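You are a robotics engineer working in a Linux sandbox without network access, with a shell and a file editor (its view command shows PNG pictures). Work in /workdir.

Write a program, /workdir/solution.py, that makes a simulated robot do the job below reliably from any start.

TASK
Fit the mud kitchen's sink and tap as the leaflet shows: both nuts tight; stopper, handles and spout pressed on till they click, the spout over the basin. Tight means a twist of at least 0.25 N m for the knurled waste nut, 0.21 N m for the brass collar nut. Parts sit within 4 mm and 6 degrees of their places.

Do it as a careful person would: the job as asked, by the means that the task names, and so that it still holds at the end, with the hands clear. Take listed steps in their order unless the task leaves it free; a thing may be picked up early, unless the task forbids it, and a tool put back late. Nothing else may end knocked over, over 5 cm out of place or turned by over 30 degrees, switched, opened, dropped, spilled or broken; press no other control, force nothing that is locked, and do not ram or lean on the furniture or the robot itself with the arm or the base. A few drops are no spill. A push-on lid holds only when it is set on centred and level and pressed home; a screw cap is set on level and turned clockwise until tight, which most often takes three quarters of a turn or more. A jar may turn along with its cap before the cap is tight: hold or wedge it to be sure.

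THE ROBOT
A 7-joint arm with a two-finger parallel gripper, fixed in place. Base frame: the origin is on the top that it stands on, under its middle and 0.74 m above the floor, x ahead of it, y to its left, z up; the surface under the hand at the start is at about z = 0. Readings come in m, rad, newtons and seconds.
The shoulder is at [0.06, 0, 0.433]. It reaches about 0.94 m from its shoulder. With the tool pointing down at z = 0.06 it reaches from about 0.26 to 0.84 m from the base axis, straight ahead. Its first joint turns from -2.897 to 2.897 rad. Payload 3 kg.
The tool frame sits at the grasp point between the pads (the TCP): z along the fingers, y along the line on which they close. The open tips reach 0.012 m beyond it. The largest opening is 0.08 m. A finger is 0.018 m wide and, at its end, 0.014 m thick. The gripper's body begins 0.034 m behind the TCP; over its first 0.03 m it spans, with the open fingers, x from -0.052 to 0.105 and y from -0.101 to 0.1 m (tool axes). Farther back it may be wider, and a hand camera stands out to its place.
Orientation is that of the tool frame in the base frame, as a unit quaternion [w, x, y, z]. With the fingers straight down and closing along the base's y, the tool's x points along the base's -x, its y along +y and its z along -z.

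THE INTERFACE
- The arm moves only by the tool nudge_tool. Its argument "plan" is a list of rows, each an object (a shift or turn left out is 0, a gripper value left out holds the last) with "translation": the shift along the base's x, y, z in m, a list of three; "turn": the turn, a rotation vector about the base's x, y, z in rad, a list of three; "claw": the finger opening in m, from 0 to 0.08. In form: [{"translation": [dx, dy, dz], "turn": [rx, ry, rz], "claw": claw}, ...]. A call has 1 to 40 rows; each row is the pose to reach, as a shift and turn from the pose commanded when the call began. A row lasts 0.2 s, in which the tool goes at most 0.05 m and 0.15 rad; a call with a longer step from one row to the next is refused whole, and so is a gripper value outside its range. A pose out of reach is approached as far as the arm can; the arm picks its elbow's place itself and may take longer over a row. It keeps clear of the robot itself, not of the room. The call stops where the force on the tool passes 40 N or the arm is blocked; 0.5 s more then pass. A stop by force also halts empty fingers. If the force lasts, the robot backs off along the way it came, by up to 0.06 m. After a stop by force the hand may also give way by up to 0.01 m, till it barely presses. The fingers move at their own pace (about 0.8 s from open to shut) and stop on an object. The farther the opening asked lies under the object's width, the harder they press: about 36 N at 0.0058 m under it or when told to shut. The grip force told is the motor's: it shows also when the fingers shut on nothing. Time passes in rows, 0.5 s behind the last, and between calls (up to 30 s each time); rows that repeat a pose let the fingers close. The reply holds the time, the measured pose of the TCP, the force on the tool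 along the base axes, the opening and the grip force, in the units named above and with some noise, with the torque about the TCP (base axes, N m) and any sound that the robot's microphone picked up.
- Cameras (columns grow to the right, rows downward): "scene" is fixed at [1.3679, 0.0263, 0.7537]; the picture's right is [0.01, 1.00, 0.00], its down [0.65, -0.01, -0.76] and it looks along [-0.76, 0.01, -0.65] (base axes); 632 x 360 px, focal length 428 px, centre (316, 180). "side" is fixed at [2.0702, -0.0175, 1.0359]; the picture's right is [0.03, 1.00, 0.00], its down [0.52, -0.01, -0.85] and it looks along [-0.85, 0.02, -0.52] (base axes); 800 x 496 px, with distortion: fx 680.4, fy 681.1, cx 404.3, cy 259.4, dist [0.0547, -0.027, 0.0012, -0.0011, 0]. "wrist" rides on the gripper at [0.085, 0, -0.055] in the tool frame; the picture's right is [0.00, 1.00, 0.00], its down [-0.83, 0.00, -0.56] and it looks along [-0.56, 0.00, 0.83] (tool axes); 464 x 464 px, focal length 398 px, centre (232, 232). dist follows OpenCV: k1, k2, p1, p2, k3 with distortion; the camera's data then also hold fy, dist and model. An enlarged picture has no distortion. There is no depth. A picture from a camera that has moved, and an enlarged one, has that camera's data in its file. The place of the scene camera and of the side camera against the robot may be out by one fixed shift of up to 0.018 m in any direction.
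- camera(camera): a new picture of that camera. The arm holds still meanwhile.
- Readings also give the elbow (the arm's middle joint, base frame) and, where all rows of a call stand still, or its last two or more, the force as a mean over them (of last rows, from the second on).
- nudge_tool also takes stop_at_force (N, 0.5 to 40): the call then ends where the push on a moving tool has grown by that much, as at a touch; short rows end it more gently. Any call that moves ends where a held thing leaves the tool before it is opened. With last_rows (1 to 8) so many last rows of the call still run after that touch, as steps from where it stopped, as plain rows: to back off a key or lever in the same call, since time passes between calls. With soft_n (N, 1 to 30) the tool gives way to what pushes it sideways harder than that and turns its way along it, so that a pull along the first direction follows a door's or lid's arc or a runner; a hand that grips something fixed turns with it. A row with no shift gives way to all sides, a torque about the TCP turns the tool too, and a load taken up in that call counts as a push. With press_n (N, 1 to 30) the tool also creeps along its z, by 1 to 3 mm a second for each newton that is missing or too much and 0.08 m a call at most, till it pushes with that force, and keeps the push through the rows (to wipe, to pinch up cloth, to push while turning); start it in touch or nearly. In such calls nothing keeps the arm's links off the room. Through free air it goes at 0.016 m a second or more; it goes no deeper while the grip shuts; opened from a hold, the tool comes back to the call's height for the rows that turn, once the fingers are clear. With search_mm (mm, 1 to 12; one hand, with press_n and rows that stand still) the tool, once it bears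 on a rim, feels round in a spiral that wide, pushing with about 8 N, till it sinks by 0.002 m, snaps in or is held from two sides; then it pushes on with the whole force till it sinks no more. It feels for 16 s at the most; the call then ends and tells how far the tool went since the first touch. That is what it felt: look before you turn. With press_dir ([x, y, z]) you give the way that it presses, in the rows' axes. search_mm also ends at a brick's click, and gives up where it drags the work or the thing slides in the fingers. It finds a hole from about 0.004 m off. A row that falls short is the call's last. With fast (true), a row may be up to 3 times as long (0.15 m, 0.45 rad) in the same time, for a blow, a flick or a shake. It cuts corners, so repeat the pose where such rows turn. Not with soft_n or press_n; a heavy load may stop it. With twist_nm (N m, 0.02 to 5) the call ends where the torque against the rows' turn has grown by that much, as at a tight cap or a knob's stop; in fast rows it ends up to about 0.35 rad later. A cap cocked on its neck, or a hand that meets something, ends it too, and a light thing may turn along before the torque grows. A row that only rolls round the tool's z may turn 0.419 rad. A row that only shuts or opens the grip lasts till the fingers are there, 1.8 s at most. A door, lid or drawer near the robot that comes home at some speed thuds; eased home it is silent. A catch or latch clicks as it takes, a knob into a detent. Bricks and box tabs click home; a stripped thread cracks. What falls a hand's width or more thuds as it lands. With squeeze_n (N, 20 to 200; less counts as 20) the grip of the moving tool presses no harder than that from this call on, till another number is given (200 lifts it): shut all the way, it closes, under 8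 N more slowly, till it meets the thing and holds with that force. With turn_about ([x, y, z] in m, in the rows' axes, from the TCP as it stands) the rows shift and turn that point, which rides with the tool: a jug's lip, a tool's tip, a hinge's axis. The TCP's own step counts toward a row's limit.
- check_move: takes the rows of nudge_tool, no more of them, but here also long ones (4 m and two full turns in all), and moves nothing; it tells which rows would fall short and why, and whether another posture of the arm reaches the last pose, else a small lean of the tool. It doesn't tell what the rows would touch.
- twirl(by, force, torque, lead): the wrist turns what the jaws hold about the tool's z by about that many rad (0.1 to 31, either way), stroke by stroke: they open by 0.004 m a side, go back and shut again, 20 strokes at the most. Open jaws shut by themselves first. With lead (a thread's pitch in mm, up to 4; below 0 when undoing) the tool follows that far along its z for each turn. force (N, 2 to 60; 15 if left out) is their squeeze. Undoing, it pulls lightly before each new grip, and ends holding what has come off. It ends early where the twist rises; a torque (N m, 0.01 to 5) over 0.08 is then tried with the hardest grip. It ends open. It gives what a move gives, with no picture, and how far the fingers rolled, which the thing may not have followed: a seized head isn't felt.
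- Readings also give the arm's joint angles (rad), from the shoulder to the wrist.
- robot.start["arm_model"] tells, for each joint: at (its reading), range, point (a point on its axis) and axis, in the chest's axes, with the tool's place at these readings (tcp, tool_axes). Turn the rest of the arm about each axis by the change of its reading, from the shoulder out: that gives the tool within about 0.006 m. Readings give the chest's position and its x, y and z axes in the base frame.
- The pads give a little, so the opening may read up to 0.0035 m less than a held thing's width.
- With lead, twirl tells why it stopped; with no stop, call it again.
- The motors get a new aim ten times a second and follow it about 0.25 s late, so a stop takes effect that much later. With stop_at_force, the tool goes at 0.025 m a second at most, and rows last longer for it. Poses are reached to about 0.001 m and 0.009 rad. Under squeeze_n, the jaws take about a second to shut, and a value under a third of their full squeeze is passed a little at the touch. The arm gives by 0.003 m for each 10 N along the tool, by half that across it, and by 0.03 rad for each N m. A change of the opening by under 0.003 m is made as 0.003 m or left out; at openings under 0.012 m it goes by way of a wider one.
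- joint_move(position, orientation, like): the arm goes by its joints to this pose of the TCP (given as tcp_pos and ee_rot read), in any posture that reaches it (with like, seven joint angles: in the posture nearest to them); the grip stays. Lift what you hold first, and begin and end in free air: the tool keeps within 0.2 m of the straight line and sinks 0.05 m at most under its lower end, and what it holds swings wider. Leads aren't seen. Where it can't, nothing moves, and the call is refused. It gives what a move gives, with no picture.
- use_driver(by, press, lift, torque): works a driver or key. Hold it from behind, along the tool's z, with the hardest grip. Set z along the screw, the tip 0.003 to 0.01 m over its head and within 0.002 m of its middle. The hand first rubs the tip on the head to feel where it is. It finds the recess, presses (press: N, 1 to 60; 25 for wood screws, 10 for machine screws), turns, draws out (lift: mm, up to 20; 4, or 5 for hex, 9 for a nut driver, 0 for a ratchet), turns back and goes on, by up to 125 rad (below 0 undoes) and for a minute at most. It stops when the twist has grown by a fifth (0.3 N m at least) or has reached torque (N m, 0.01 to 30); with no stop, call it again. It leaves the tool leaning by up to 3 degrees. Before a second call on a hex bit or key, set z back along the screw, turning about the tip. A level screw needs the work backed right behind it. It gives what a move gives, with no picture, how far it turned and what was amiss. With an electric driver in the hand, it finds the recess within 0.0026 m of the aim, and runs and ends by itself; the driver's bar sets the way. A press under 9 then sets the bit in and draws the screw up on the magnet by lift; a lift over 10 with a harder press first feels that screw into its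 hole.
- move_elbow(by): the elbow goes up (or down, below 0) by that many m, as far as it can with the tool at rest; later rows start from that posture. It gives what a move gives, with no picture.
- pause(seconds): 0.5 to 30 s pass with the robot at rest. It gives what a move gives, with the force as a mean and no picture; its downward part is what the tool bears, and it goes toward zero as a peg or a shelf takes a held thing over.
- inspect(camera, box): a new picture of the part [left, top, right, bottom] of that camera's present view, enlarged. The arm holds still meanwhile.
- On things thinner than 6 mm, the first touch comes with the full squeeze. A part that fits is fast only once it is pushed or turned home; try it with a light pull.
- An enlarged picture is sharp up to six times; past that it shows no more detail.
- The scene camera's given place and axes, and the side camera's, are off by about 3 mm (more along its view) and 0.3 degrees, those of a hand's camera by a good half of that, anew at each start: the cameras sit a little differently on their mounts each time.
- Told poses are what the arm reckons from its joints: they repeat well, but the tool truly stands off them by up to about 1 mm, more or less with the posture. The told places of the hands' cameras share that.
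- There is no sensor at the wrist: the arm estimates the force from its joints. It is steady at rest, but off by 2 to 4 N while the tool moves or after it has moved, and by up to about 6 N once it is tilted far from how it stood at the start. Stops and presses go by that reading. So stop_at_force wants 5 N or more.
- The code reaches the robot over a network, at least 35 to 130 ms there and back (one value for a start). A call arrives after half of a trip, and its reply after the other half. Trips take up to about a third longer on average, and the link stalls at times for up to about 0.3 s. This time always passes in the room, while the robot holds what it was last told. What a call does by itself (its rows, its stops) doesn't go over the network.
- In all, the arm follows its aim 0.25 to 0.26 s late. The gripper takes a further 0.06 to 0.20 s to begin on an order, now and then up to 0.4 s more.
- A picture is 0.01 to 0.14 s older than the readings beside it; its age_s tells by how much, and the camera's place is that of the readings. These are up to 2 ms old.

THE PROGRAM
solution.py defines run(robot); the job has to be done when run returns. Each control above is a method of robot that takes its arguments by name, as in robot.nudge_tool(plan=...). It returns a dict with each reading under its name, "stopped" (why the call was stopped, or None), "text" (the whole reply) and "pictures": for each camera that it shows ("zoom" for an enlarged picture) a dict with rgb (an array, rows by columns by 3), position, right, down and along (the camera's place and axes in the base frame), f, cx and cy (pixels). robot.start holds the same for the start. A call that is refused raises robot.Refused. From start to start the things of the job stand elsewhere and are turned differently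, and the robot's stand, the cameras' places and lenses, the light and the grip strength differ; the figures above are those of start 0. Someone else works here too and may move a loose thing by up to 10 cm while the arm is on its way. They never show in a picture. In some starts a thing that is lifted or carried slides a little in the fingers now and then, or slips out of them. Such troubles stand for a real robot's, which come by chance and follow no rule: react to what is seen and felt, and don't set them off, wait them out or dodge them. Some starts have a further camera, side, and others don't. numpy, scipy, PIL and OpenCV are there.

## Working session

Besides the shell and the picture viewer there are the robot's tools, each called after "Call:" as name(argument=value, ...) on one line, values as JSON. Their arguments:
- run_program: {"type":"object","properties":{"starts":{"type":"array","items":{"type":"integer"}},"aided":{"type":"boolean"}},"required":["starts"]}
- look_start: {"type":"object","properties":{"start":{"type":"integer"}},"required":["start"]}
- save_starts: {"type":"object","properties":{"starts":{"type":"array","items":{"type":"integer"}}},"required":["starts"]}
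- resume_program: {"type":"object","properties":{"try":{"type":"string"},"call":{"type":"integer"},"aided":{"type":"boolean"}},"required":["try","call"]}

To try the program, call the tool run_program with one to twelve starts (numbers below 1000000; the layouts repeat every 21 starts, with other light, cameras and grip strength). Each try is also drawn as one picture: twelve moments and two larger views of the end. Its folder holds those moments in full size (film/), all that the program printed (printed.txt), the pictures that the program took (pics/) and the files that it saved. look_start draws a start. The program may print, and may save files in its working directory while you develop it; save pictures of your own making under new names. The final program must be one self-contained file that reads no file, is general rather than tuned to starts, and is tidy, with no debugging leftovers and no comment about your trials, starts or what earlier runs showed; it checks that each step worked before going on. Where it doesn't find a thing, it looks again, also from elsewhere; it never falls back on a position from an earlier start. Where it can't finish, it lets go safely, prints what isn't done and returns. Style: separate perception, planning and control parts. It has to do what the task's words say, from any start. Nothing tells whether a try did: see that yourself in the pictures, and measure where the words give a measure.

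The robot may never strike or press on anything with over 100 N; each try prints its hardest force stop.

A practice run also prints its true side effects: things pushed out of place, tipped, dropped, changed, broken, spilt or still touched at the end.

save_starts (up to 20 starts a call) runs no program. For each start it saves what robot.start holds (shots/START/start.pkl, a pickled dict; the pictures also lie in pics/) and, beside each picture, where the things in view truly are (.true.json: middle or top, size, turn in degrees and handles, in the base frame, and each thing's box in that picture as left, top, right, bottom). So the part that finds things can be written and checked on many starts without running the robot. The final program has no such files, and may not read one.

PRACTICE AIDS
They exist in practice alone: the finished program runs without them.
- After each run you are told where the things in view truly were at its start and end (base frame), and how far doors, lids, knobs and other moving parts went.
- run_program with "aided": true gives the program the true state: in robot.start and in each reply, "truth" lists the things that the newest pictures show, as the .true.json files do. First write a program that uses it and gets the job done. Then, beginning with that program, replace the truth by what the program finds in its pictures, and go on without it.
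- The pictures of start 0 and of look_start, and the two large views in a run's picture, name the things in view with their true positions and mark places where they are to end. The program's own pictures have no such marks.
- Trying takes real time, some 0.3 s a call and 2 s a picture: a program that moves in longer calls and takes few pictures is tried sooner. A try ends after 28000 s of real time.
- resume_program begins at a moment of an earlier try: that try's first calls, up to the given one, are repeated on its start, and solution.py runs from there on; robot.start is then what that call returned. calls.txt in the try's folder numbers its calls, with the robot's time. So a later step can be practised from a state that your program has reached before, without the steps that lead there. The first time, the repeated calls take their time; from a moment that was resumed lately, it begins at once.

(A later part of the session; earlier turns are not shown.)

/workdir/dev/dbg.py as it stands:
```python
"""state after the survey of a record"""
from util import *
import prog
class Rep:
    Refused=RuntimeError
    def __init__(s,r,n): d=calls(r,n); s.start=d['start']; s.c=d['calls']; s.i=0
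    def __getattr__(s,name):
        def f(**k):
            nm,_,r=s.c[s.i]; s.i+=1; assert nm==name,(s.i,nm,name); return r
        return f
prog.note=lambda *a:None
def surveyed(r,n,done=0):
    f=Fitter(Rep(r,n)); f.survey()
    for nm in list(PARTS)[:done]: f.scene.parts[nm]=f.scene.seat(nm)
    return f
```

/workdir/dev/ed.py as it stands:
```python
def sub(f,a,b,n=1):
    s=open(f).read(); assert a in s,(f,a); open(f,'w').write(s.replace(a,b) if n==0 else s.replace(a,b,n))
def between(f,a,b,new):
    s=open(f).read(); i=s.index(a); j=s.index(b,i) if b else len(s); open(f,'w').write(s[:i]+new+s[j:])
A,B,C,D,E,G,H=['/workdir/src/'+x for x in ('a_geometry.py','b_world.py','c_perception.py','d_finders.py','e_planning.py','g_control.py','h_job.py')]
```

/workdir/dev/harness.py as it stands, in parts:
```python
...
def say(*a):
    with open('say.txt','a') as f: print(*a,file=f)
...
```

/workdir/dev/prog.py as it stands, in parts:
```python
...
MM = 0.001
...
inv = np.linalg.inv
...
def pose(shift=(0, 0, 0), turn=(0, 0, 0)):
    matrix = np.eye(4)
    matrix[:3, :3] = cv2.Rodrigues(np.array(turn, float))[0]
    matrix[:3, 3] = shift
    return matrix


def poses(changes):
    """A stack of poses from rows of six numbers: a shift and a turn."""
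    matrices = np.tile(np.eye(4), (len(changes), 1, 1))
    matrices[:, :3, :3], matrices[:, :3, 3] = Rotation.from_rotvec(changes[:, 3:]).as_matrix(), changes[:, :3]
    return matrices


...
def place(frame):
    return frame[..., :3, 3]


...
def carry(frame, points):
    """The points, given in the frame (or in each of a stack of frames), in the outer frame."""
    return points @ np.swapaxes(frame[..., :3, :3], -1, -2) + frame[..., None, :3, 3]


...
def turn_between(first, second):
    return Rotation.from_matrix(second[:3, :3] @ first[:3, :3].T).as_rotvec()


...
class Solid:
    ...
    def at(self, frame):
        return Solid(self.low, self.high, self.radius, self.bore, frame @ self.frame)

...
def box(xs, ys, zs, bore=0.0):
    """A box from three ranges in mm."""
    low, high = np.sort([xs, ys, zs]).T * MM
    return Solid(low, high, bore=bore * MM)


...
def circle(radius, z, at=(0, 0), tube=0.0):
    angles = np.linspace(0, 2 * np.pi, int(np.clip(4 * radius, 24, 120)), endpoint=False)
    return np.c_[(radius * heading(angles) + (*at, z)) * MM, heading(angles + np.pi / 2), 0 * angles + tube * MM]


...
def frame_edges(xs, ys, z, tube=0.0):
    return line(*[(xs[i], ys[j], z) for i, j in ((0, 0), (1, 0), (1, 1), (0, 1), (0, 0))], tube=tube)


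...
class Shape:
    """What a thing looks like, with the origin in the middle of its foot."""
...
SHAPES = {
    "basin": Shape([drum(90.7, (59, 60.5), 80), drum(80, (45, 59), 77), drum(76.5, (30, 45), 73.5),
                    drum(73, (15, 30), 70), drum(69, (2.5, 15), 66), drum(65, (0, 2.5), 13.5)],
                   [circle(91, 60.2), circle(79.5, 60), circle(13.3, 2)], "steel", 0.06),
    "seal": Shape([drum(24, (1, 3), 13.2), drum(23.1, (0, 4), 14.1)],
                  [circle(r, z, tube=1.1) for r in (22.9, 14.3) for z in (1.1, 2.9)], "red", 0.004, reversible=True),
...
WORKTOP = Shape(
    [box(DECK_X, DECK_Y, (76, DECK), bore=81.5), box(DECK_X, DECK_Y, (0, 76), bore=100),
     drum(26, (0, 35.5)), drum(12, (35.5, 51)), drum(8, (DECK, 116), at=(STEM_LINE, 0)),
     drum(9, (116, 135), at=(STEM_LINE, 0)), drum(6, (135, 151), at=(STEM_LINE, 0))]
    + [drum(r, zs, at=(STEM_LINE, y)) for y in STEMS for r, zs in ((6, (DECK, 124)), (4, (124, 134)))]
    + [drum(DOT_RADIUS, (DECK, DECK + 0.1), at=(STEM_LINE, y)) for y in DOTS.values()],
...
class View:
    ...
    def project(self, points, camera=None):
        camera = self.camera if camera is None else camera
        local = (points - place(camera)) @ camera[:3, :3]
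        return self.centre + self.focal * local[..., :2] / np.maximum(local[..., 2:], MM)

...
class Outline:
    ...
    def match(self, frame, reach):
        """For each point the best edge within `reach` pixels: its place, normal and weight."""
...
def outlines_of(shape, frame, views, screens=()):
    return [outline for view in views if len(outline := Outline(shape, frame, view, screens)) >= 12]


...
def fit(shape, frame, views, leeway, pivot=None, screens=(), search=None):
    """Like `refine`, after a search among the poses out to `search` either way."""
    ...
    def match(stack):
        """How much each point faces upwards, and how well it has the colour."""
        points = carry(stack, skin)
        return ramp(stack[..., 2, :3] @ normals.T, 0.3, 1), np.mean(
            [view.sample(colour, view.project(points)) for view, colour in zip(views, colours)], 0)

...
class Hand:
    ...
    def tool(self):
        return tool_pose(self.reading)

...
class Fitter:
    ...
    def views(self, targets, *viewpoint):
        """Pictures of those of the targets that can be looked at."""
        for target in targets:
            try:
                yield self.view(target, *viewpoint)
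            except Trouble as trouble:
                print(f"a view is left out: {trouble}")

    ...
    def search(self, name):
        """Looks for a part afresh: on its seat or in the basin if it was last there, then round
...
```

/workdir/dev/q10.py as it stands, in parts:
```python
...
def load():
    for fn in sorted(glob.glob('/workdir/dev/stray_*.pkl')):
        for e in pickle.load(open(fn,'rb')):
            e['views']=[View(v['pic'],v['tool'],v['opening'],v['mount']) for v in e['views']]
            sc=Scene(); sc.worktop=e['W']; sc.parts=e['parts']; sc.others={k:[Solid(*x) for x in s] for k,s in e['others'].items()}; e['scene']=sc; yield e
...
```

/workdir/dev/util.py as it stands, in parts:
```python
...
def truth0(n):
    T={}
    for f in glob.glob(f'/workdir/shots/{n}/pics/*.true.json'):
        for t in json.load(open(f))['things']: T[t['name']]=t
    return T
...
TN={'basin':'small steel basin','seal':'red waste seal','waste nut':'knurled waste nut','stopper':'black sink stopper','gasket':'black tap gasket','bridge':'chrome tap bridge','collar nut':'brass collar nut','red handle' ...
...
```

View /workdir/v.png

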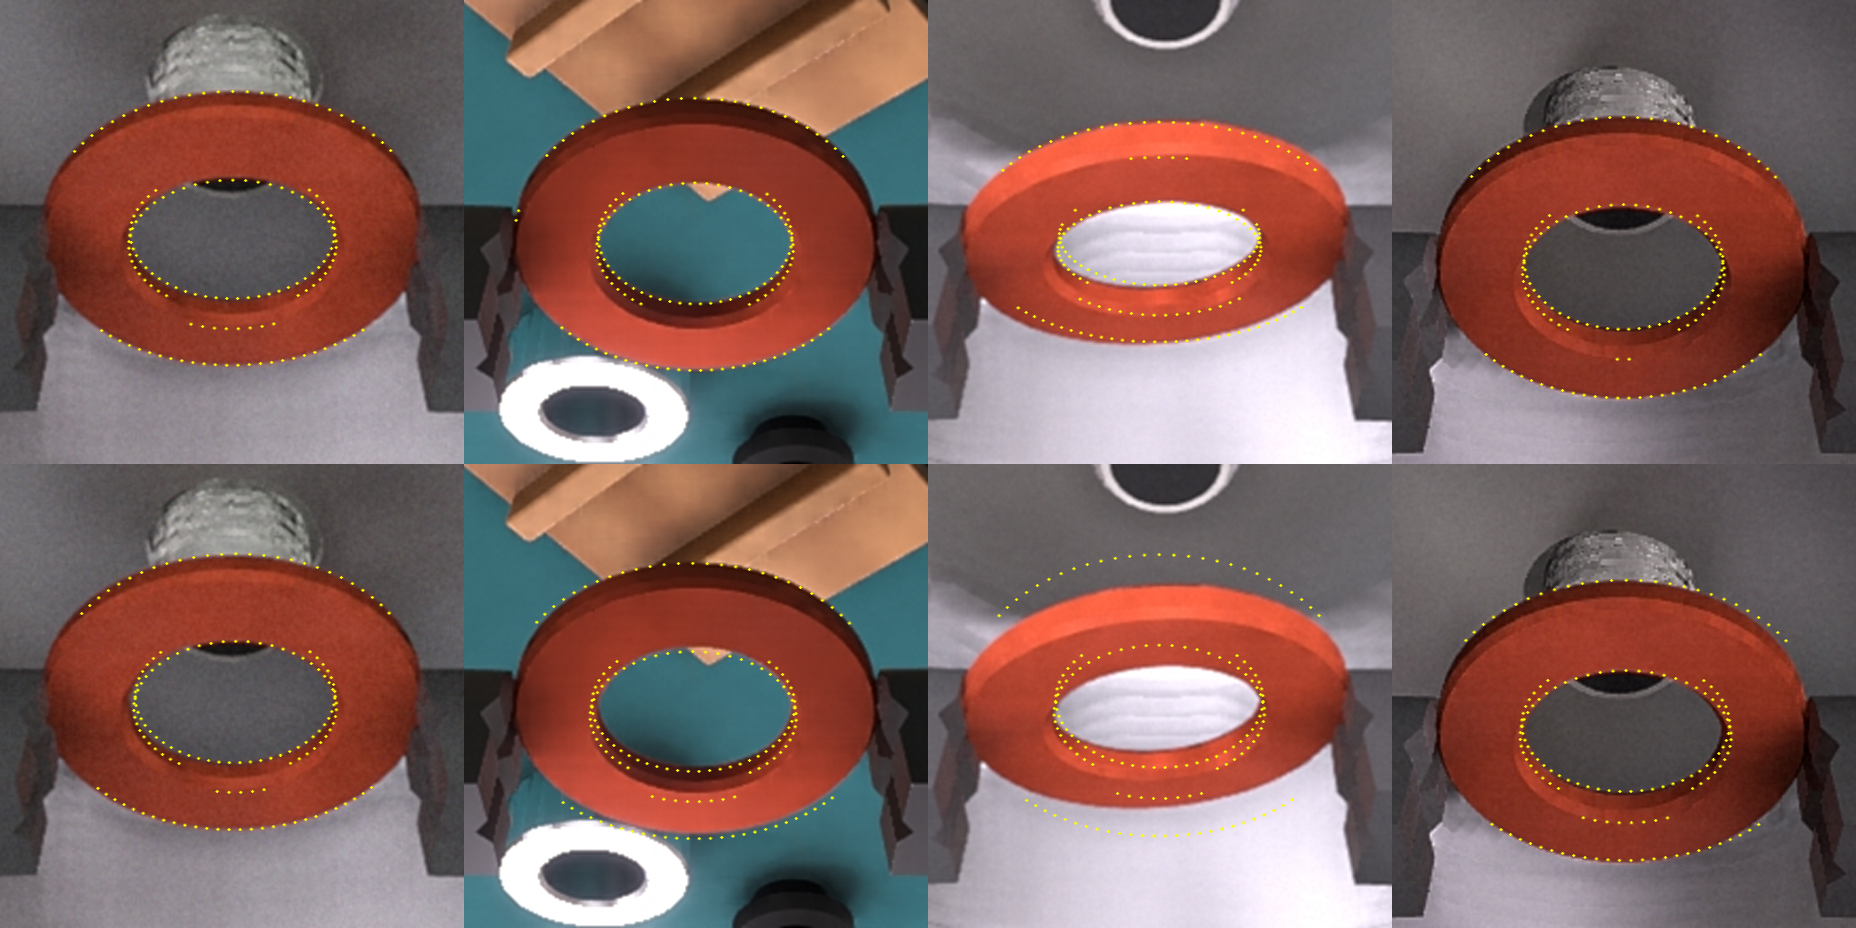

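```bash
cd /workdir/dev; python q15.py; grep -h "STOP\|stopped" /workdir/runs/04[17]_start*/say.txt | grep "left the tool" | cut -c1-150 | head -20
```

```text
(40, 1) free [-1.23  0.14 24.53 13.68  0.6   0.63] e0.25 | held [ 0.23 -0.13 24.49 23.31 13.53 12.61] e0.17 w 0.0443
(40, 3) free [-0.61 -0.11 23.93 13.27  0.64  0.76] e0.21 | held [-0.01  0.37 23.91 23.65 13.16 12.84] e0.13 w 0.0441
(40, 4) free [-1.08  0.07 24.22 13.19  0.58  1.06] e0.22 | held [ 0.1   1.13 24.13 22.76 13.12 12.33] e0.16 w 0.0448
(41, 1) free [-1.15  0.08 24.41 13.4   0.63  0.86] e0.25 | held [ 0.09 -0.26 24.44 23.24 13.24 12.5 ] e0.19 w 0.0443
(41, 3) free [-0.77 -0.   24.01 13.33  0.59  0.77] e0.22 | held [ 0.9  -0.22 23.67 23.5  13.06 12.75] e0.14 w 0.0441
(41, 7) free [ 1.1   0.04 23.21 12.66  0.51  1.17] e0.34 | held [ 0.18 -0.27 23.2  21.72 12.52 11.84] e0.23 w 0.0446
(47, 12) free [-0.99  0.03 24.47 13.54  0.73  0.64] e0.21 | held [ 0.18 -0.03 24.4  22.9  13.57 12.54] e0.11 w 0.0433
(47, 13) free [-0.83  0.05 24.11 13.41  0.62  0.68] e0.19 | held [-0.14  0.25 24.08 23.   13.32 12.49] e0.13 w 0.0432
(47, 15) free [-0.97  0.07 23.89 13.19  0.47  1.07] e0.34 | held [ 0.48  0.12 23.93 22.95 13.01 12.56] e0.28 w 0.0433
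(47, 17) free [-1.04  0.11 24.42 13.69  0.79  0.49] e0.23 | held [-0.04  0.41 24.34 22.05 13.65 12.04] e0.17 w 0.0426
   140 nudge 19  t376 [ 799.9 -316.7  173. ] F [0.0, -1.1, -1.3] w 0.0 q3 0.25 q5 -0.86 heard: thud stopped in row 6: the held thing left the tool; th
# a move was stopped: stopped in row 6: the held thing left the tool; the commanded pose is now the measured one; trying again
   297 nudge 12  t604 [421.3 195.9 131.6] F [0.0, -0.6, -0.1] w 0.0 q3 0.10 q5 -0.15 stopped in row 3: the held thing left the tool; the commanded pos
# a move was stopped: stopped in row 3: the held thing left the tool; the commanded pose is now the measured one; trying again
   116 nudge 6  t178 [ 629.5 -236.2   31.2] F [-1.5, -1.1, 0.7] w 0.0381 q3 -0.04 q5 0.09 stopped in row 1: the held thing left the tool; the commande
# a move was stopped: stopped in row 1: the held thing left the tool; the commanded pose is now the measured one; trying again
   70 nudge 4  t113 [ 646.5 -245.    28.6] F [-0.1, -0.4, -0.4] w 0.0446 q3 -0.20 q5 0.37 stopped in row 4: the held thing left the tool; the commande
   139 nudge 5  t308 [ 673.4 -402.1   67.3] F [0.2, -1.2, 0.2] w 0.0 q3 -0.14 q5 0.20 stopped in row 5: the held thing left the tool; the commanded po
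# a move was stopped: stopped in row 5: the held thing left the tool; the commanded pose is now the measured one; trying again
   61 nudge 4  t131 [711.1  82.5  28.8] F [1.0, 0.0, -0.2] w 0.0424 q3 0.03 q5 -0.06 stopped in row 2: the held thing left the tool; the commanded pos
   92 nudge 6  t174 [822.1  25.9  47.8] F [1.0, 0.7, -0.5] w 0.019 q3 -0.04 q5 0.05 stopped in row 4: the held thing left the tool; the commanded pose
# a move was stopped: stopped in row 4: the held thing left the tool; the commanded pose is now the measured one; trying again/workdir/dev/q15.py:12: RuntimeWarning: invalid value encountered in log
  core=np.log((rgb[...,0]+8)/(rgb[...,1]+8))>0.7; k=np.ones((13,13))
```

```bash
cd /workdir/dev; python - <<'E'
from util import *
import os
ns=sorted(int(x) for x in os.listdir('/workdir/shots'))
print(ns)
for n in ns:
    T=truth0(n); t=T.get(TN['seal'])
    st=pickle.load(open(f'/workdir/shots/{n}/start.pkl','rb'))
    print(n,{k:t[k] for k in t if k in('size','foot_top_z','centre')} if t else None, st['pictures']['wrist']['f'], [k for k in st['pictures']['wrist'] if k not in('rgb','position','right','down','along')])
E
```

```text
[0, 1, 2, 3, 4, 5, 6, 7, 8, 9, 10, 11, 12, 13, 14, 15, 16, 17, 18, 19]
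0 {'centre': [0.585, -0.215, 0.018], 'size': [0.048, 0.048, 0.004], 'foot_top_z': [0.016, 0.02]} 397.8 ['f', 'cx', 'cy', 'age_s']
1 {'centre': [0.276, -0.578, 0.018], 'size': [0.048, 0.048, 0.004], 'foot_top_z': [0.016, 0.02]} 397.8 ['f', 'cx', 'cy', 'age_s']
2 {'centre': [0.259, -0.626, 0.018], 'size': [0.048, 0.048, 0.004], 'foot_top_z': [0.016, 0.02]} 397.8 ['f', 'cx', 'cy', 'age_s']
3 {'centre': [0.679, -0.317, 0.018], 'size': [0.048, 0.048, 0.004], 'foot_top_z': [0.016, 0.02]} 397.8 ['f', 'cx', 'cy', 'age_s']
4 {'centre': [0.284, -0.643, 0.018], 'size': [0.048, 0.048, 0.004], 'foot_top_z': [0.016, 0.02]} 397.8 ['f', 'cx', 'cy', 'age_s']
5 {'centre': [0.63, -0.234, 0.018], 'size': [0.048, 0.048, 0.004], 'foot_top_z': [0.016, 0.02]} 397.8 ['f', 'cx', 'cy', 'age_s']
6 {'centre': [0.289, -0.59, 0.018], 'size': [0.048, 0.048, 0.004], 'foot_top_z': [0.016, 0.02]} 397.8 ['f', 'cx', 'cy', 'age_s']
7 {'centre': [0.646, -0.245, 0.018], 'size': [0.048, 0.048, 0.004], 'foot_top_z': [0.016, 0.02]} 397.8 ['f', 'cx', 'cy', 'age_s']
8 {'centre': [0.692, 0.283, 0.018], 'size': [0.048, 0.048, 0.004], 'foot_top_z': [0.016, 0.02]} 397.8 ['f', 'cx', 'cy', 'age_s']
9 {'centre': [0.278, -0.625, 0.018], 'size': [0.048, 0.048, 0.004], 'foot_top_z': [0.016, 0.02]} 397.8 ['f', 'cx', 'cy', 'age_s']
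10 {'centre': [0.698, 0.221, 0.018], 'size': [0.048, 0.048, 0.004], 'foot_top_z': [0.016, 0.02]} 397.8 ['f', 'cx', 'cy', 'age_s']
11 {'centre': [0.742, 0.318, 0.018], 'size': [0.048, 0.048, 0.004], 'foot_top_z': [0.016, 0.02]} 397.8 ['f', 'cx', 'cy', 'age_s']
12 {'centre': [0.661, 0.203, 0.018], 'size': [0.048, 0.048, 0.004], 'foot_top_z': [0.016, 0.02]} 397.8 ['f', 'cx', 'cy', 'age_s']
13 {'centre': [0.689, 0.212, 0.018], 'size': [0.048, 0.048, 0.004], 'foot_top_z': [0.016, 0.02]} 397.8 ['f', 'cx', 'cy', 'age_s']
14 {'centre': [0.697, 0.281, 0.018], 'size': [0.048, 0.048, 0.004], 'foot_top_z': [0.016, 0.02]} 397.8 ['f', 'cx', 'cy', 'age_s']
15 {'centre': [0.627, -0.355, 0.018], 'size': [0.048, 0.048, 0.004], 'foot_top_z': [0.016, 0.02]} 397.8 ['f', 'cx', 'cy', 'age_s']
16 {'centre': [0.276, -0.613, 0.018], 'size': [0.048, 0.048, 0.004], 'foot_top_z': [0.016, 0.02]} 397.8 ['f', 'cx', 'cy', 'age_s']
17 {'centre': [0.71, 0.083, 0.018], 'size': [0.048, 0.048, 0.004], 'foot_top_z': [0.016, 0.02]} 397.8 ['f', 'cx', 'cy', 'age_s']
18 {'centre': [0.282, -0.637, 0.018], 'size': [0.048, 0.048, 0.004], 'foot_top_z': [0.016, 0.02]} 397.8 ['f', 'cx', 'cy', 'age_s']
19 {'centre': [0.358, -0.562, 0.018], 'size': [0.048, 0.048, 0.004], 'foot_top_z': [0.016, 0.02]} 397.8 ['f', 'cx', 'cy', 'age_s']
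```

```bash
cd /workdir/dev; cat > q17.py <<'E'
from dbg import *
import prog
def cal2(views, worktop, mount, fl):
    leeway = np.array([0.01, 0.01, 0, 0.002, 0.002, 0.03] + [0.004] * 3 + [0.006] * 3+[fl])
    f0=397.8
    def corrected(values):
        for v in views: v.focal=f0*(1+values[12]*fl)
        return np.array([worktop, mount]) @ poses((values * leeway)[:12].reshape(2, 6))
    def misses(values):
        frame, camera = corrected(values)
        return np.concatenate([((o.view.project(carry(frame, o.points), o.view.tool @ camera) - targets)
                                * normals).sum(1) * weights for o, (targets, normals, weights) in found] + [values])
    values = np.zeros(13)
    for reach in (10, 6, 4, 3, 2, 2):
        frame, camera = corrected(values)
        for view in views:
            view.camera = view.tool @ camera
        found = [(o, o.match(frame, reach)) for o in outlines_of(WORKTOP, frame, views)]
        s= least_squares(misses, values, loss="cauchy", f_scale=reach / 4); values=s.x
    return np.round((values*leeway)[6:]*1e3,1), round(s.cost,1)
orig=prog.calibrate
def spy(views,worktop,mount):
    print(ID,cal2(views,worktop,mount,0),cal2(views,worktop,mount,0.03))
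    for v in views: v.focal=397.8
    raise StopIteration
prog.calibrate=spy
for ID in ((41,1),(41,3),(41,5),(41,7),(47,12),(47,13),(47,15),(47,17)):
    try: surveyed(*ID)
    except StopIteration: pass
E
python q17.py; grep -h " W " /workdir/runs/04[17]_start*/say.txt
```

```text
(41, 1) (array([-1.6, -0.7,  0. , -0.8,  1.8,  0.6,  0. ]), np.float64(317.9)) (array([-1.6, -0.7, -0.3, -1. ,  1.8,  0.6,  1.2]), np.float64(318.7))
(41, 3) (array([-1. ,  1.8, -1. , -1.8, -0.7, -1.8,  0. ]), np.float64(248.7)) (array([-1. ,  1.8, -1.3, -1.9, -0.7, -2. ,  1.2]), np.float64(248.0))
(41, 5) (array([ 1.1, -2. ,  1.4, -1.2, -2.4,  2.8,  0. ]), np.float64(307.3)) (array([ 1.2, -1.9,  0.5, -1. , -2.8,  2.7,  2.9]), np.float64(302.9))
(41, 7) (array([-0. , -0. , -1.6,  1.3, -1.4, -1.9,  0. ]), np.float64(239.4)) (array([-0. , -0.1, -1.4,  1.2, -1.3, -1.9, -0.8]), np.float64(239.2))
(47, 12) (array([-1. ,  3.7,  0.9,  2.8, -0.3,  1.4,  0. ]), np.float64(199.8)) (array([-1. ,  3.7,  1. ,  2.8, -0.3,  1.4, -0.2]), np.float64(199.1))
(47, 13) (array([ 1.5,  0.9,  3.7, -6.8,  2.3, -4.2,  0. ]), np.float64(272.9)) (array([ 1.6,  0.9,  2.2, -7. ,  2.2, -4.3,  5.1]), np.float64(263.3))
(47, 15) (array([ 0.6,  0.8,  1.9, -0.6, -0.2, -0. ,  0. ]), np.float64(198.5)) (array([ 0.6,  0.8,  2.3, -0.5, -0.2, -0. , -1.2]), np.float64(196.9))
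(47, 17) (array([-0.8, -0.3,  4.2,  5.1,  3.8, -3.1,  0. ]), np.float64(239.3)) (array([-0.7, -0.3,  5.7,  5.6,  3.8, -2.8, -4.9]), np.float64(234.8))
* 36 W [ 434.2 -349.3    0.3] [-0.038 -0.099  0.011] mount [ 85.8  -0.5 -55.7]
* 31 W [624.7 -10.9  -0.5] [ 0.008 -0.007 45.085] mount [ 84.8   0.1 -56.8]
* 31 W [554.3  59.6  -0.5] [ 0.026 -0.021 45.046] mount [ 84.9   0.9 -53.2]
* 32 W [554.9  59.6  -2.1] [-0.013 -0.077 45.015] mount [ 86.8   0.6 -54.4]
* 26 W [450.1 433.2   0. ] [-0.039  0.017 89.913] mount [ 82.4  -0.7 -56.8]
* 28 W [450.2 434.1  -0. ] [ 0.107 -0.106 90.02 ] mount [ 83.    0.8 -53.2]
* 32 W [625.3 -11.3  -0. ] [-0.039 -0.066 45.055] mount [ 84.2   0.7 -54.4]
* 25 W [501.3 283.5  -0. ] [-0.139 -0.122 90.051] mount [ 83.7  -0.3 -52.1]
```

```bash
cd /workdir/dev; python - <<'E'
import re,glob
for f in sorted(glob.glob('/workdir/runs/04[0-37]_start*/say.txt')):
    w=None
    for l in open(f):
        m=re.search(r' w ([0-9.]+) ',l)
        if m: w=float(m.group(1))
        m=re.match(r'\* (\d+) confirm (.*) sup (\S+) col (\S+) \[(.*?)\] d \[(.*?)\] r \[(.*?)\]',l)
        if m and w is not None and w<0.047 and m.group(2)!='basin':
            d=[float(x) for x in m.group(6).split()]; r=[float(x) for x in m.group(7).split()]
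            if max(map(abs,d))>1.5 and abs(d[2])>0: print(f.split('/')[3],m.group(1),m.group(2),m.group(3),d,r)
E
```

```text
040_start4 108 waste nut 0.82 [2.0, -1.0, -1.4] [-0.001, 0.006, 0.0]
040_start4 252 bridge 0.66 [-2.2, -0.9, 0.2] [-0.003, -0.034, 0.011]
041_start7 101 waste nut 0.89 [-2.2, 0.3, 1.4] [-0.001, 0.004, -0.0]
041_start7 105 waste nut 0.94 [-2.9, 0.3, 1.8] [0.0, -0.002, 0.0]
041_start7 155 stopper 0.77 [-2.4, -0.5, 2.5] [0.008, -0.003, -0.0]
041_start7 159 stopper 0.82 [-1.8, -0.2, 1.9] [-0.001, -0.011, 0.0]
041_start7 189 gasket 0.66 [-1.8, 0.3, 2.7] [-0.003, -0.02, -0.005]
041_start7 194 gasket 0.78 [-4.0, 0.3, 11.1] [-0.001, -0.151, -0.007]
041_start7 282 bridge 0.86 [-2.7, 0.6, 2.4] [-0.001, 0.001, 0.003]
041_start7 286 bridge 0.86 [-2.5, 0.6, 7.6] [0.001, 0.007, 0.001]
041_start7 310 collar nut 0.92 [-1.7, 0.6, 1.2] [0.003, 0.005, -0.0]
041_start7 314 collar nut 0.91 [-2.0, 0.6, 1.5] [0.001, 0.009, -0.0]
041_start7 355 red handle 0.61 [-0.2, -0.2, 1.7] [-0.002, -0.005, -0.0]
041_start7 360 red handle 0.63 [-0.5, -0.1, 2.5] [-0.005, 0.006, 0.0]
041_start7 391 blue handle 0.64 [0.5, -0.3, 1.7] [0.012, 0.008, -0.006]
041_start7 415 spout 0.76 [-0.1, 1.9, 3.1] [-0.003, 0.02, -0.014]
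041_start7 419 spout 0.46 [-11.2, 0.7, -0.6] [-0.002, -0.107, 0.002]
041_start7 427 spout 0.42 [2.8, -0.2, 7.8] [0.005, 0.071, 0.003]
041_start7 430 spout 0.49 [7.2, 0.2, 7.2] [-0.005, 0.074, 0.002]
041_start7 439 spout 0.52 [-6.7, -0.3, 2.6] [-0.008, -0.052, 0.009]
041_start7 442 spout 0.50 [-7.1, 0.7, 2.5] [-0.011, -0.045, 0.01]
041_start7 451 spout 0.55 [-8.3, 0.3, 1.6] [-0.012, -0.068, 0.013]
041_start7 454 spout 0.52 [-9.8, -0.2, 0.8] [-0.002, -0.082, 0.008]
041_start7 463 spout 0.62 [-7.2, 1.3, 4.9] [-0.004, -0.02, -0.007]
042_start10 39 collar nut 0.90 [1.9, 0.3, -1.5] [0.002, -0.001, -0.0]
042_start10 48 collar nut 0.92 [1.6, 0.3, -1.3] [0.001, -0.004, 0.0]
042_start11 46 collar nut 0.89 [0.4, 0.2, 3.4] [0.002, 0.017, 0.0]
042_start11 184 stopper 0.72 [-2.0, 0.1, 2.4] [-0.002, 0.01, -0.0]
042_start11 329 bridge 0.90 [0.0, -0.3, 2.4] [-0.003, 0.003, 0.002]
042_start3 125 bridge 0.86 [-0.7, 0.3, 5.9] [0.001, -0.003, -0.006]
042_start3 173 stopper 0.92 [-2.2, -0.0, 2.5] [0.0, 0.03, 0.0]
042_start3 177 stopper 0.84 [-3.6, -0.0, 3.3] [0.0, 0.009, -0.0]
042_start3 180 stopper 0.89 [-3.1, -0.0, 2.9] [-0.003, 0.007, -0.0]
042_start3 201 gasket 0.66 [-1.7, -0.2, 1.5] [-0.001, -0.004, 0.013]
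042_start3 205 gasket 0.67 [-1.9, -0.8, 3.4] [0.009, -0.049, 0.003]
042_start3 209 gasket 0.60 [-2.1, -0.3, 4.7] [0.011, -0.067, 0.012]
042_start3 235 collar nut 0.88 [-1.2, -0.1, 3.2] [0.004, 0.026, 0.0]
042_start3 239 collar nut 0.83 [-2.7, -0.1, 5.8] [-0.001, 0.047, -0.0]
042_start7 131 bridge 0.90 [-1.9, 0.2, 1.2] [-0.004, -0.005, -0.009]
042_start7 136 bridge 0.86 [-1.9, -0.1, 1.3] [0.009, -0.006, -0.009]
042_start7 140 bridge 0.90 [-2.0, 0.2, 1.2] [-0.003, -0.006, -0.008]
042_start7 189 stopper 0.74 [-1.9, 0.1, 1.6] [0.003, -0.002, 0.0]
042_start7 193 stopper 0.75 [-1.6, 0.1, 1.3] [0.002, -0.004, -0.0]
042_start7 196 stopper 0.74 [-2.1, -0.1, 6.2] [0.007, -0.006, -0.0]
042_start7 218 gasket 0.68 [-1.4, -0.0, 2.2] [-0.003, -0.022, -0.0]
042_start7 223 gasket 0.69 [-1.1, 0.0, 1.6] [-0.002, -0.017, 0.002]
042_start7 405 stopper 0.78 [-1.4, -0.2, 3.9] [0.001, -0.04, -0.0]
042_start8 208 gasket 0.74 [-3.6, -0.2, -1.4] [0.007, -0.049, 0.009]
042_start8 212 gasket 0.62 [-3.4, 0.1, 1.4] [0.005, -0.0, 0.002]
042_start8 272 waste nut 0.93 [-0.3, -0.3, 2.3] [0.008, -0.033, -0.0]
042_start8 299 red handle 0.62 [-0.5, -0.1, 5.3] [-0.004, 0.011, 0.002]
042_start8 303 red handle 0.75 [-0.0, 0.1, 4.7] [-0.008, -0.004, 0.0]
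042_start8 386 gasket 0.64 [-1.7, -0.8, -2.8] [-0.004, -0.044, 0.006]
042_start8 391 gasket 0.71 [-2.1, -0.5, 3.3] [0.0, 0.042, 0.005]
042_start8 395 gasket 0.62 [-1.7, -0.7, 2.6] [-0.003, 0.029, 0.009]
042_start9 189 stopper 0.69 [-3.2, -0.1, 1.8] [0.001, -0.067, -0.0]
042_start9 193 stopper 0.63 [-2.2, -0.1, 1.2] [0.001, -0.048, -0.0]
042_start9 196 stopper 0.69 [-3.2, -0.2, 1.8] [0.001, -0.068, -0.0]
042_start9 391 stopper 0.71 [-3.3, -0.0, 1.9] [-0.003, -0.069, 0.0]
042_start9 395 stopper 0.64 [-1.9, -0.1, 1.1] [-0.0, -0.043, 0.0]
042_start9 399 stopper 0.71 [-2.7, -0.0, 1.5] [-0.001, -0.06, 0.0]
047_start13 68 seal 0.63 [2.5, -0.2, -3.1] [-0.0, 0.046, 0.0]
047_start13 72 seal 0.63 [4.8, -0.3, -3.9] [-0.0, 0.043, -0.0]
047_start13 82 seal 0.43 [5.0, -0.0, -3.4] [-0.0, 0.13, 0.0]
047_start13 85 seal 0.49 [5.2, 0.1, -3.5] [0.0, 0.134, -0.0]
047_start13 92 seal 0.47 [4.9, 0.1, -3.3] [-0.0, 0.13, -0.0]
047_start13 95 seal 0.50 [4.6, 0.0, -3.1] [0.0, 0.127, 0.0]
047_start13 103 seal 0.48 [5.0, 0.0, -3.4] [-0.0, 0.131, -0.0]
047_start13 106 seal 0.48 [4.8, 0.1, -3.2] [-0.0, 0.13, -0.0]
047_start13 114 seal 0.49 [5.0, 0.0, -3.4] [0.0, 0.132, 0.0]
047_start13 117 seal 0.49 [5.2, 0.0, -3.5] [-0.0, 0.135, 0.0]
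047_start13 124 seal 0.48 [5.2, 0.0, -3.5] [0.0, 0.135, 0.0]
047_start13 127 seal 0.51 [-2.3, 0.0, 2.0] [-0.0, 0.164, -0.0]
047_start13 179 stopper 0.69 [-3.9, -0.3, 2.5] [0.002, -0.07, -0.0]
047_start13 184 stopper 0.77 [-1.7, -0.2, 1.1] [-0.0, -0.036, 0.0]
047_start15 74 seal 0.64 [1.2, -0.2, -1.9] [0.0, 0.03, -0.0]
047_start15 78 seal 0.71 [3.1, -0.2, -2.5] [0.0, 0.016, 0.0]
047_start15 165 gasket 0.64 [-5.7, -0.4, -1.5] [0.02, -0.09, 0.021]
047_start15 169 gasket 0.71 [-4.4, -0.7, -1.2] [0.029, -0.064, 0.027]
047_start15 175 gasket 0.64 [-1.6, 0.7, -2.4] [-0.024, -0.045, -0.009]
047_start15 178 gasket 0.67 [-2.6, 0.3, -1.8] [-0.022, -0.05, -0.008]
047_start15 395 spout 0.82 [-0.2, -1.7, 0.8] [0.009, -0.007, -0.006]
047_start17 64 seal 0.61 [-5.9, -0.1, 3.8] [0.0, -0.065, 0.0]
```

```bash
cd /workdir/dev; cat > q18.py <<'E'
from util import *
import prog
def rubber(h,c,holes=(7,9.9,7),L=80,W=19):
    centres=(-58,0,58)
    solids=[box(xs,(-W+i,W-i),zs,b+i).at(pose((x*MM,0,0))) for i,zs in((0,(c,h-c)),(0.8*c,(0,h))) for x,xs,b in zip(centres,((-(L-58)+i,29),(-29,29),(-29,L-58-i)),holes)]
    edges=[frame_edges((-L+c,L-c),(-W+c,W-c),z,c) for z in (c,h-c)]+[circle(b+c,z,(x,0),c) for x,b in zip(centres,holes) for z in (c,h-c)]
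    return Shape(solids,edges,'black',h*MM,np.pi,True)
if __name__=='__main__':
  data=[]
  for r,n in ((42,3),(42,8),(42,9),(42,10),(47,13),(47,15)):
    N=[e for e in pickle.load(open(f'/workdir/runs/{r:03d}_start{n}/notes.pkl','rb')) if e[1]=='gasket']; Vs={v.n:v for v in views(r,n)}
    for e in N: Vs[e[0]].camera=e[3][-1]
    held=[e for e in N if 0.03<Vs[e[0]].opening<0.04]; pre=[e for e in N if e[0]<held[0][0]][-1]
    data.append(dict(id=(r,n),pre=Vs[pre[0]],F=pre[2],held=[Vs[e[0]] for e in held[:2]]))
  pickle.dump(data,open('gasket.pkl','wb'))
  for nm,sh in [('old',SHAPES['gasket']),('c.6',rubber(5,.6)),('c1',rubber(5,1)),('c1.4',rubber(5,1.4)),('c1 h7.2',rubber(5,1,(7.2,10.2,7.2))),('c1 h6.7',rubber(5,1,(6.7,9.7,6.7)))]:
    print(nm)
    for d in data:
        v=d['pre']; f,s=fit(sh,d['F'],[v],(0.002,0.002,0,0,0,0.02)); G=inv(f)@v.tool
        t='  %s x%.0f pre %.2f %s|'%(d['id'],G[0,3]*1e3,s,np.round((place(f)-place(d['F']))@v.tool[:3,:3]*1e3,1))
        for h in d['held']:
            T=h.tool@inv(G); f2,s2=fit(sh,T,[h],np.array((0.003, 0.001, 0.003, 0.03, 0.06, 0.02)),h.tool,(),np.array((0.007, 0.001, 0.007, 0.04, 0.15, 0.03)))
            t+=' %.2f d %s r %s;'%(s2,np.round(place(inv(h.tool)@f2@G)*1e3,1),np.round(turn_between(T,f2)@h.tool[:3,:3],2))
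        print(t)
E
python q18.py
```

```text
Traceback (most recent call last):
  File "/workdir/dev/q18.py", line 11, in <module>
    N=[e for e in pickle.load(open(f'/workdir/runs/{r:03d}_start{n}/notes.pkl','rb')) if e[1]=='gasket']; Vs={v.n:v for v in views(r,n)}
                                                                                                                             ~~~~~^^^^^
  File "/workdir/dev/util.py", line 38, in views
    d=calls(r,n); out=[]; last=d['start']; M=told_mount(last) if M is None else M
  File "/workdir/dev/util.py", line 34, in calls
    def calls(r,n): return pickle.load(open(f'/workdir/runs/{r:03d}_start{n}/calls.pkl','rb'))
                           ~~~~~~~~~~~^^^^^^^^^^^^^^^^^^^^^^^^^^^^^^^^^^^^^^^^^^^^^^^^^^^^^^^^
AttributeError: Can't get attribute 'Refused' on <module '__main__' from '/workdir/dev/q18.py'>
```

```bash
cd /workdir/dev; python - <<'E'
from ed import *
sub('util.py',"def calls(r,n): return pickle.load(open(f'/workdir/runs/{r:03d}_start{n}/calls.pkl','rb'))","""class _U(pickle.Unpickler):
    def find_class(s,m,n): return RuntimeError if n=='Refused' else super().find_class(m,n)
def calls(r,n): return _U(open(f'/workdir/runs/{r:03d}_start{n}/calls.pkl','rb')).load()""")
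sub('dbg.py',"s.i+=1; assert nm==name,(s.i,nm,name); return r","s.i+=1; assert nm==name,(s.i,nm,name)\n            if isinstance(r,Exception): raise r\n            return r")
E
python q18.py
```

```text
Traceback (most recent call last):
  File "/workdir/dev/q18.py", line 13, in <module>
    held=[e for e in N if 0.03<Vs[e[0]].opening<0.04]; pre=[e for e in N if e[0]<held[0][0]][-1]
                                                           ~~~~~~~~~~~~~~~~~~~~~~~~~~~~~~~~~^^^^
IndexError: list index out of range
```

```bash
cd /workdir/dev; python - <<'E'
from ed import *
sub('q18.py',"; pre=[e for e in N if e[0]<held[0][0]][-1]","\n    if not held or not [e for e in N if e[0]<held[0][0]]: continue\n    pre=[e for e in N if e[0]<held[0][0]][-1]")
sub('q18.py',"((42,3),(42,8),(42,9),(42,10),(47,13),(47,15))","((42,3),(42,7),(42,8),(42,9),(42,10),(42,11),(40,4),(43,1),(43,12),(47,13),(47,15))")
E
python q18.py
```

```text
old
  (42, 3) x-51 pre 0.51 [ 0.1  0.1 -0. ]| 0.67 d [-1.8 -1.   1.3] r [-0.   -0.    0.01]; 0.67 d [-1.7 -1.   0.9] r [ 0.01 -0.05  0.  ];
  (42, 7) x-51 pre 0.58 [ 0.1 -0.1  0. ]| 0.69 d [-1.1  0.   1. ] r [ 0.01 -0.02  0.  ]; 0.69 d [-0.9 -0.2  0.7] r [-0.01 -0.02  0.  ];
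  (42, 8) x63 pre 0.62 [ 0.  0. -0.]| 0.63 d [ 0.2 -0.   0.2] r [ 0.    0.02 -0.  ]; 0.73 d [-3.6  0.5  1.8] r [ 0.01 -0.05  0.02];
  (42, 9) x-49 pre 0.64 [-0.  0. -0.]| 0.65 d [-0.   0.1 -0.3] r [ 0.   -0.01 -0.  ]; 0.65 d [ 0.2 -0.1  0.9] r [-0. -0.  0.];
  (42, 11) x52 pre 0.47 [ 0.  0. -0.]| 0.65 d [-4.   0.9  2.7] r [-0.02  0.   -0.  ]; 0.68 d [-4.1  0.8  2.7] r [-0.01 -0.   -0.  ];
  (40, 4) x-50 pre 0.66 [ 0. -0.  0.]| 0.64 d [ 0.3 -0.8  0. ] r [-0.    0.    0.01]; 0.72 d [-0.  -1.5 -1.2] r [-0.05 -0.02  0.01];
  (43, 1) x-51 pre 0.56 [ 0.3 -0.   0.1]| 0.66 d [-0.2  0.1 -0. ] r [ 0.   -0.02 -0.  ];
  (47, 13) x-49 pre 0.48 [-0.1 -0.1  0. ]| 0.60 d [-0.4 -0.4  0.3] r [-0.05 -0.02 -0.01]; 0.58 d [-1.   0.   1.3] r [-0.01 -0.   -0.02];
  (47, 15) x-50 pre 0.61 [0.  0.2 0. ]| 0.66 d [-5.3  0.5  2.8] r [ 0.01 -0.09  0.02]; 0.71 d [-4.2  0.7  2.1] r [ 0.03 -0.06  0.03];
c.6
  (42, 3) x-50 pre 0.57 [-0.6 -0.4  0. ]| 0.67 d [-1.  -0.1  1. ] r [ 0.   -0.    0.01]; 0.69 d [-1.  -0.1  0.6] r [ 0.01 -0.05 -0.  ];
  (42, 7) x-51 pre 0.55 [ 0.  -0.2  0. ]| 0.72 d [-0.7  0.1  1.1] r [ 0.   -0.01  0.  ]; 0.73 d [-0.7 -0.1  1. ] r [-0.   -0.01  0.01];
  (42, 8) x63 pre 0.70 [-0.4 -0.1  0. ]| 0.66 d [-1.4 -0.1  1.3] r [ 0.01 -0.07 -0.  ]; 0.64 d [-1.2 -0.1  0.6] r [-0.   -0.03 -0.  ];
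  (42, 9) x-50 pre 0.77 [0.2 0.  0. ]| 0.72 d [-0.1  0.   0.1] r [-0.  0. -0.]; 0.69 d [-0.3  0.   0.2] r [ 0. -0.  0.];
  (42, 11) x51 pre 0.53 [-1.8  0.2  0. ]| 0.66 d [-2.1  0.8  2.2] r [-0.01  0.   -0.  ]; 0.64 d [-2.2  0.6  2.3] r [-0.01  0.   -0.  ];
  (40, 4) x-50 pre 0.70 [-0.3 -0.1 -0.1]| 0.70 d [ 0.5 -0.6 -0.9] r [ 0.   -0.01  0.01]; 0.72 d [ 0.5 -0.9 -1. ] r [ 0.   -0.01  0.01];
  (43, 1) x-51 pre 0.73 [0.3 0.1 0.1]| 0.73 d [ 0.1 -0.1  0. ] r [ 0.   -0.02  0.  ];
  (47, 13) x-49 pre 0.61 [ 0.3 -0.1 -0. ]| 0.63 d [ 0.4 -0.1  0.5] r [-0.01 -0.01 -0.01]; 0.62 d [-0.2 -0.1  0.6] r [-0.   -0.   -0.01];
  (47, 15) x-51 pre 0.65 [-0.6 -0.1 -0. ]| 0.65 d [-0.   0.  -0.1] r [-0. -0.  0.]; 0.63 d [-2.2  0.5  1.3] r [ 0.02 -0.05  0.02];
c1
  (42, 3) x-49 pre 0.63 [-1.6 -0.3  0. ]| 0.82 d [-0.4 -0.2  0.7] r [0. 0. 0.]; 0.84 d [-0.  -0.2  0.3] r [ 0.01 -0.04 -0.  ];
  (42, 7) x-51 pre 0.57 [ 0.1 -0.2  0. ]| 0.80 d [-0.6 -0.   1.2] r [ 0.   -0.01  0.01]; 0.80 d [-0.6 -0.1  0.9] r [-0.   -0.01  0.01];
  (42, 8) x63 pre 0.79 [-0.2  0.1 -0. ]| 0.79 d [-0.5 -0.2  0.2] r [ 0.   -0.02  0.  ]; 0.85 d [-0.9 -0.4  0.4] r [-0.   -0.03 -0.01];
  (42, 9) x-50 pre 0.81 [ 0.3 -0.   0.1]| 0.76 d [ 0.1  0.  -0. ] r [-0.    0.01 -0.  ]; 0.80 d [-0.1  0.   0.3] r [-0.    0.01 -0.  ];
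  (42, 11) x51 pre 0.63 [-1.7  0.3  0. ]| 0.82 d [-2.3  0.7  1.9] r [-0.01  0.01 -0.  ]; 0.77 d [-2.4  0.6  2. ] r [-0.01  0.   -0.  ];
  (40, 4) x-50 pre 0.74 [-0.2 -0.2 -0. ]| 0.81 d [ 0.5 -0.6 -0.8] r [ 0.   -0.01  0.01]; 0.79 d [ 0.4 -0.7 -0.4] r [-0.    0.    0.01];
  (43, 1) x-51 pre 0.77 [0.3 0.1 0.1]| 0.78 d [ 0.3 -0.4 -0. ] r [ 0.   -0.01  0.01];
  (47, 13) x-49 pre 0.81 [ 0.5 -0.2 -0. ]| 0.76 d [-0.1 -0.3  0.3] r [-0.   -0.   -0.01]; 0.81 d [-0.2 -0.3  0.4] r [-0.01 -0.   -0.01];
  (47, 15) x-50 pre 0.81 [-0.4 -0.1 -0. ]| 0.81 d [-0.4  0.  -0. ] r [-0.   -0.02  0.  ]; 0.85 d [-0.2  0.  -0.1] r [-0.   -0.01 -0.  ];
c1.4
  (42, 3) x-50 pre 0.70 [-0.7 -0.   0. ]| 0.80 d [-1.  -0.6  0.5] r [0.   0.   0.01]; 0.80 d [-0.9 -0.6  0.1] r [ 0.02 -0.04 -0.  ];
  (42, 7) x-51 pre 0.59 [-0.  -0.2 -0. ]| 0.70 d [-0.6 -0.1  1.3] r [ 0.01 -0.    0.01]; 0.72 d [-0.4 -0.3  1.1] r [-0.01 -0.    0.01];
  (42, 8) x63 pre 0.72 [-0.   0.3 -0. ]| 0.88 d [ 0.4 -0.3 -0.5] r [ 0.   -0.01  0.  ]; 0.89 d [-0.1 -0.3 -0.2] r [-0.   -0.02 -0.  ];
  (42, 9) x-49 pre 0.69 [ 0.1 -0.1  0. ]| 0.70 d [ 0.3  0.1 -0.2] r [ 0. -0. -0.]; 0.76 d [ 0.3  0.  -0.1] r [-0.  0. -0.];
  (42, 11) x51 pre 0.68 [-1.3  0.6  0. ]| 0.81 d [-2.6  0.5  1.7] r [-0.01  0.01 -0.01]; 0.81 d [-2.7  0.5  1.8] r [-0.01  0.01 -0.01];
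  (40, 4) x-50 pre 0.63 [-0.3 -0.1 -0.1]| 0.69 d [ 0.6 -0.6 -0.7] r [ 0.   -0.    0.01]; 0.72 d [ 0.7 -0.6 -0.8] r [0.   0.   0.01];
  (43, 1) x-51 pre 0.67 [0.3 0.1 0.1]| 0.74 d [ 0.3 -0.4  0.1] r [-0.   -0.    0.01];
  (47, 13) x-50 pre 0.80 [ 0.5 -0.2 -0. ]| 0.76 d [ 0.1 -0.3  0. ] r [-0.   -0.   -0.01]; 0.81 d [ 0.1 -0.4  0.1] r [-0.01 -0.01 -0.01];
  (47, 15) x-50 pre 0.81 [-0.2  0.1 -0. ]| 0.90 d [ 0.6 -0.1 -0.8] r [-0. -0. -0.]; 0.90 d [ 0.4 -0.1 -0.6] r [-0. -0. -0.];
c1 h7.2
  (42, 3) x-50 pre 0.69 [-1.  -0.2  0. ]| 0.78 d [-0.8 -0.5  0.8] r [0.01 0.   0.01]; 0.79 d [-0.8 -0.6  0.4] r [ 0.01 -0.04  0.  ];
  (42, 7) x-52 pre 0.55 [ 0.8 -0.1  0.2]| 0.70 d [-1.7 -0.2  1.3] r [ 0.   -0.    0.01]; 0.70 d [-0.9 -0.1  0.8] r [-0.   -0.01  0.01];
  (42, 8) x63 pre 0.79 [-0.3  0.1 -0. ]| 0.77 d [-0.1 -0.2 -0.1] r [ 0.   -0.01  0.  ]; 0.79 d [-0.6 -0.3  0.3] r [-0.   -0.02 -0.  ];
  (42, 9) x-49 pre 0.69 [-0.  -0.1 -0. ]| 0.67 d [ 0.1  0.1 -0.1] r [-0.  0.  0.]; 0.75 d [-0.  0.  0.] r [-0.  0.  0.];
  (42, 11) x52 pre 0.55 [-0.8  0.3  0. ]| 0.77 d [-3.4  0.7  2. ] r [-0.01  0.01 -0.  ]; 0.78 d [-3.5  0.6  2.2] r [-0.01  0.   -0.  ];
  (40, 4) x-49 pre 0.69 [-0.8 -0.2 -0.2]| 0.68 d [ 0.5 -0.6 -0.3] r [ 0.   -0.    0.01]; 0.71 d [ 0.3 -0.6 -0.4] r [0.   0.   0.01];
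  (43, 1) x-51 pre 0.69 [0.2 0.1 0.1]| 0.74 d [ 0.  -0.4  0.3] r [ 0.   -0.01  0.01];
  (47, 13) x-49 pre 0.67 [ 0.3 -0.1 -0. ]| 0.74 d [-0.1 -0.4  0.6] r [-0.01 -0.01 -0.01]; 0.79 d [ 0.  -0.4  0.4] r [-0.01 -0.01 -0.01];
  (47, 15) x-50 pre 0.80 [-0.4 -0.1 -0. ]| 0.78 d [-0.1  0.  -0.1] r [ 0.   -0.01  0.  ]; 0.80 d [ 0.1 -0.  -0.3] r [-0. -0. -0.];
c1 h6.7
  (42, 3) x-49 pre 0.72 [-1.5 -0.1  0. ]| 0.69 d [-0.7 -0.3  0.5] r [ 0. -0.  0.]; 0.71 d [-0.5 -0.8  0.1] r [-0.05 -0.05 -0.01];
  (42, 7) x-51 pre 0.64 [0.1 0.  0. ]| 0.74 d [-0.4 -0.2  0.6] r [-0.   -0.01  0.  ]; 0.78 d [-0.5 -0.   0.6] r [-0.   -0.01  0.  ];
  (42, 8) x63 pre 0.75 [-0.2 -0.2  0. ]| 0.79 d [-1.2 -0.4  0.5] r [-0.01 -0.04 -0.01]; 0.80 d [-1.7  0.4  0.9] r [ 0.01 -0.04  0.01];
  (42, 9) x-50 pre 0.76 [ 0.3 -0.   0.1]| 0.73 d [ 0.2  0.1 -0.7] r [ 0. -0.  0.]; 0.77 d [ 0.5  0.  -0.8] r [ 0.02 -0.01  0.01];
  (42, 11) x51 pre 0.64 [-1.7  0.4  0. ]| 0.68 d [-2.   0.7  1.8] r [-0.01  0.   -0.  ]; 0.65 d [-2.1  0.6  2. ] r [-0.01  0.   -0.  ];
  (40, 4) x-50 pre 0.69 [-0.  -0.2 -0. ]| 0.75 d [ 0.4 -0.8 -1.2] r [-0.01 -0.01  0.01]; 0.81 d [ 0.7 -1.1 -1.4] r [-0.04 -0.01  0.01];
  (43, 1) x-50 pre 0.73 [0.  0.1 0. ]| 0.71 d [ 0.5 -0.3 -0.2] r [ 0.   -0.01  0.01];
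  (47, 13) x-49 pre 0.74 [ 0.2 -0.1 -0. ]| 0.66 d [-0.2 -0.3  0.4] r [-0.   -0.   -0.01]; 0.66 d [-0.1 -0.3  0.4] r [-0.   -0.   -0.01];
  (47, 15) x-50 pre 0.77 [-0.3 -0.1 -0. ]| 0.79 d [-2.3  0.   1.1] r [ 0.   -0.06  0.  ]; 0.83 d [-2.1  0.5  1. ] r [ 0.02 -0.05  0.02];
```

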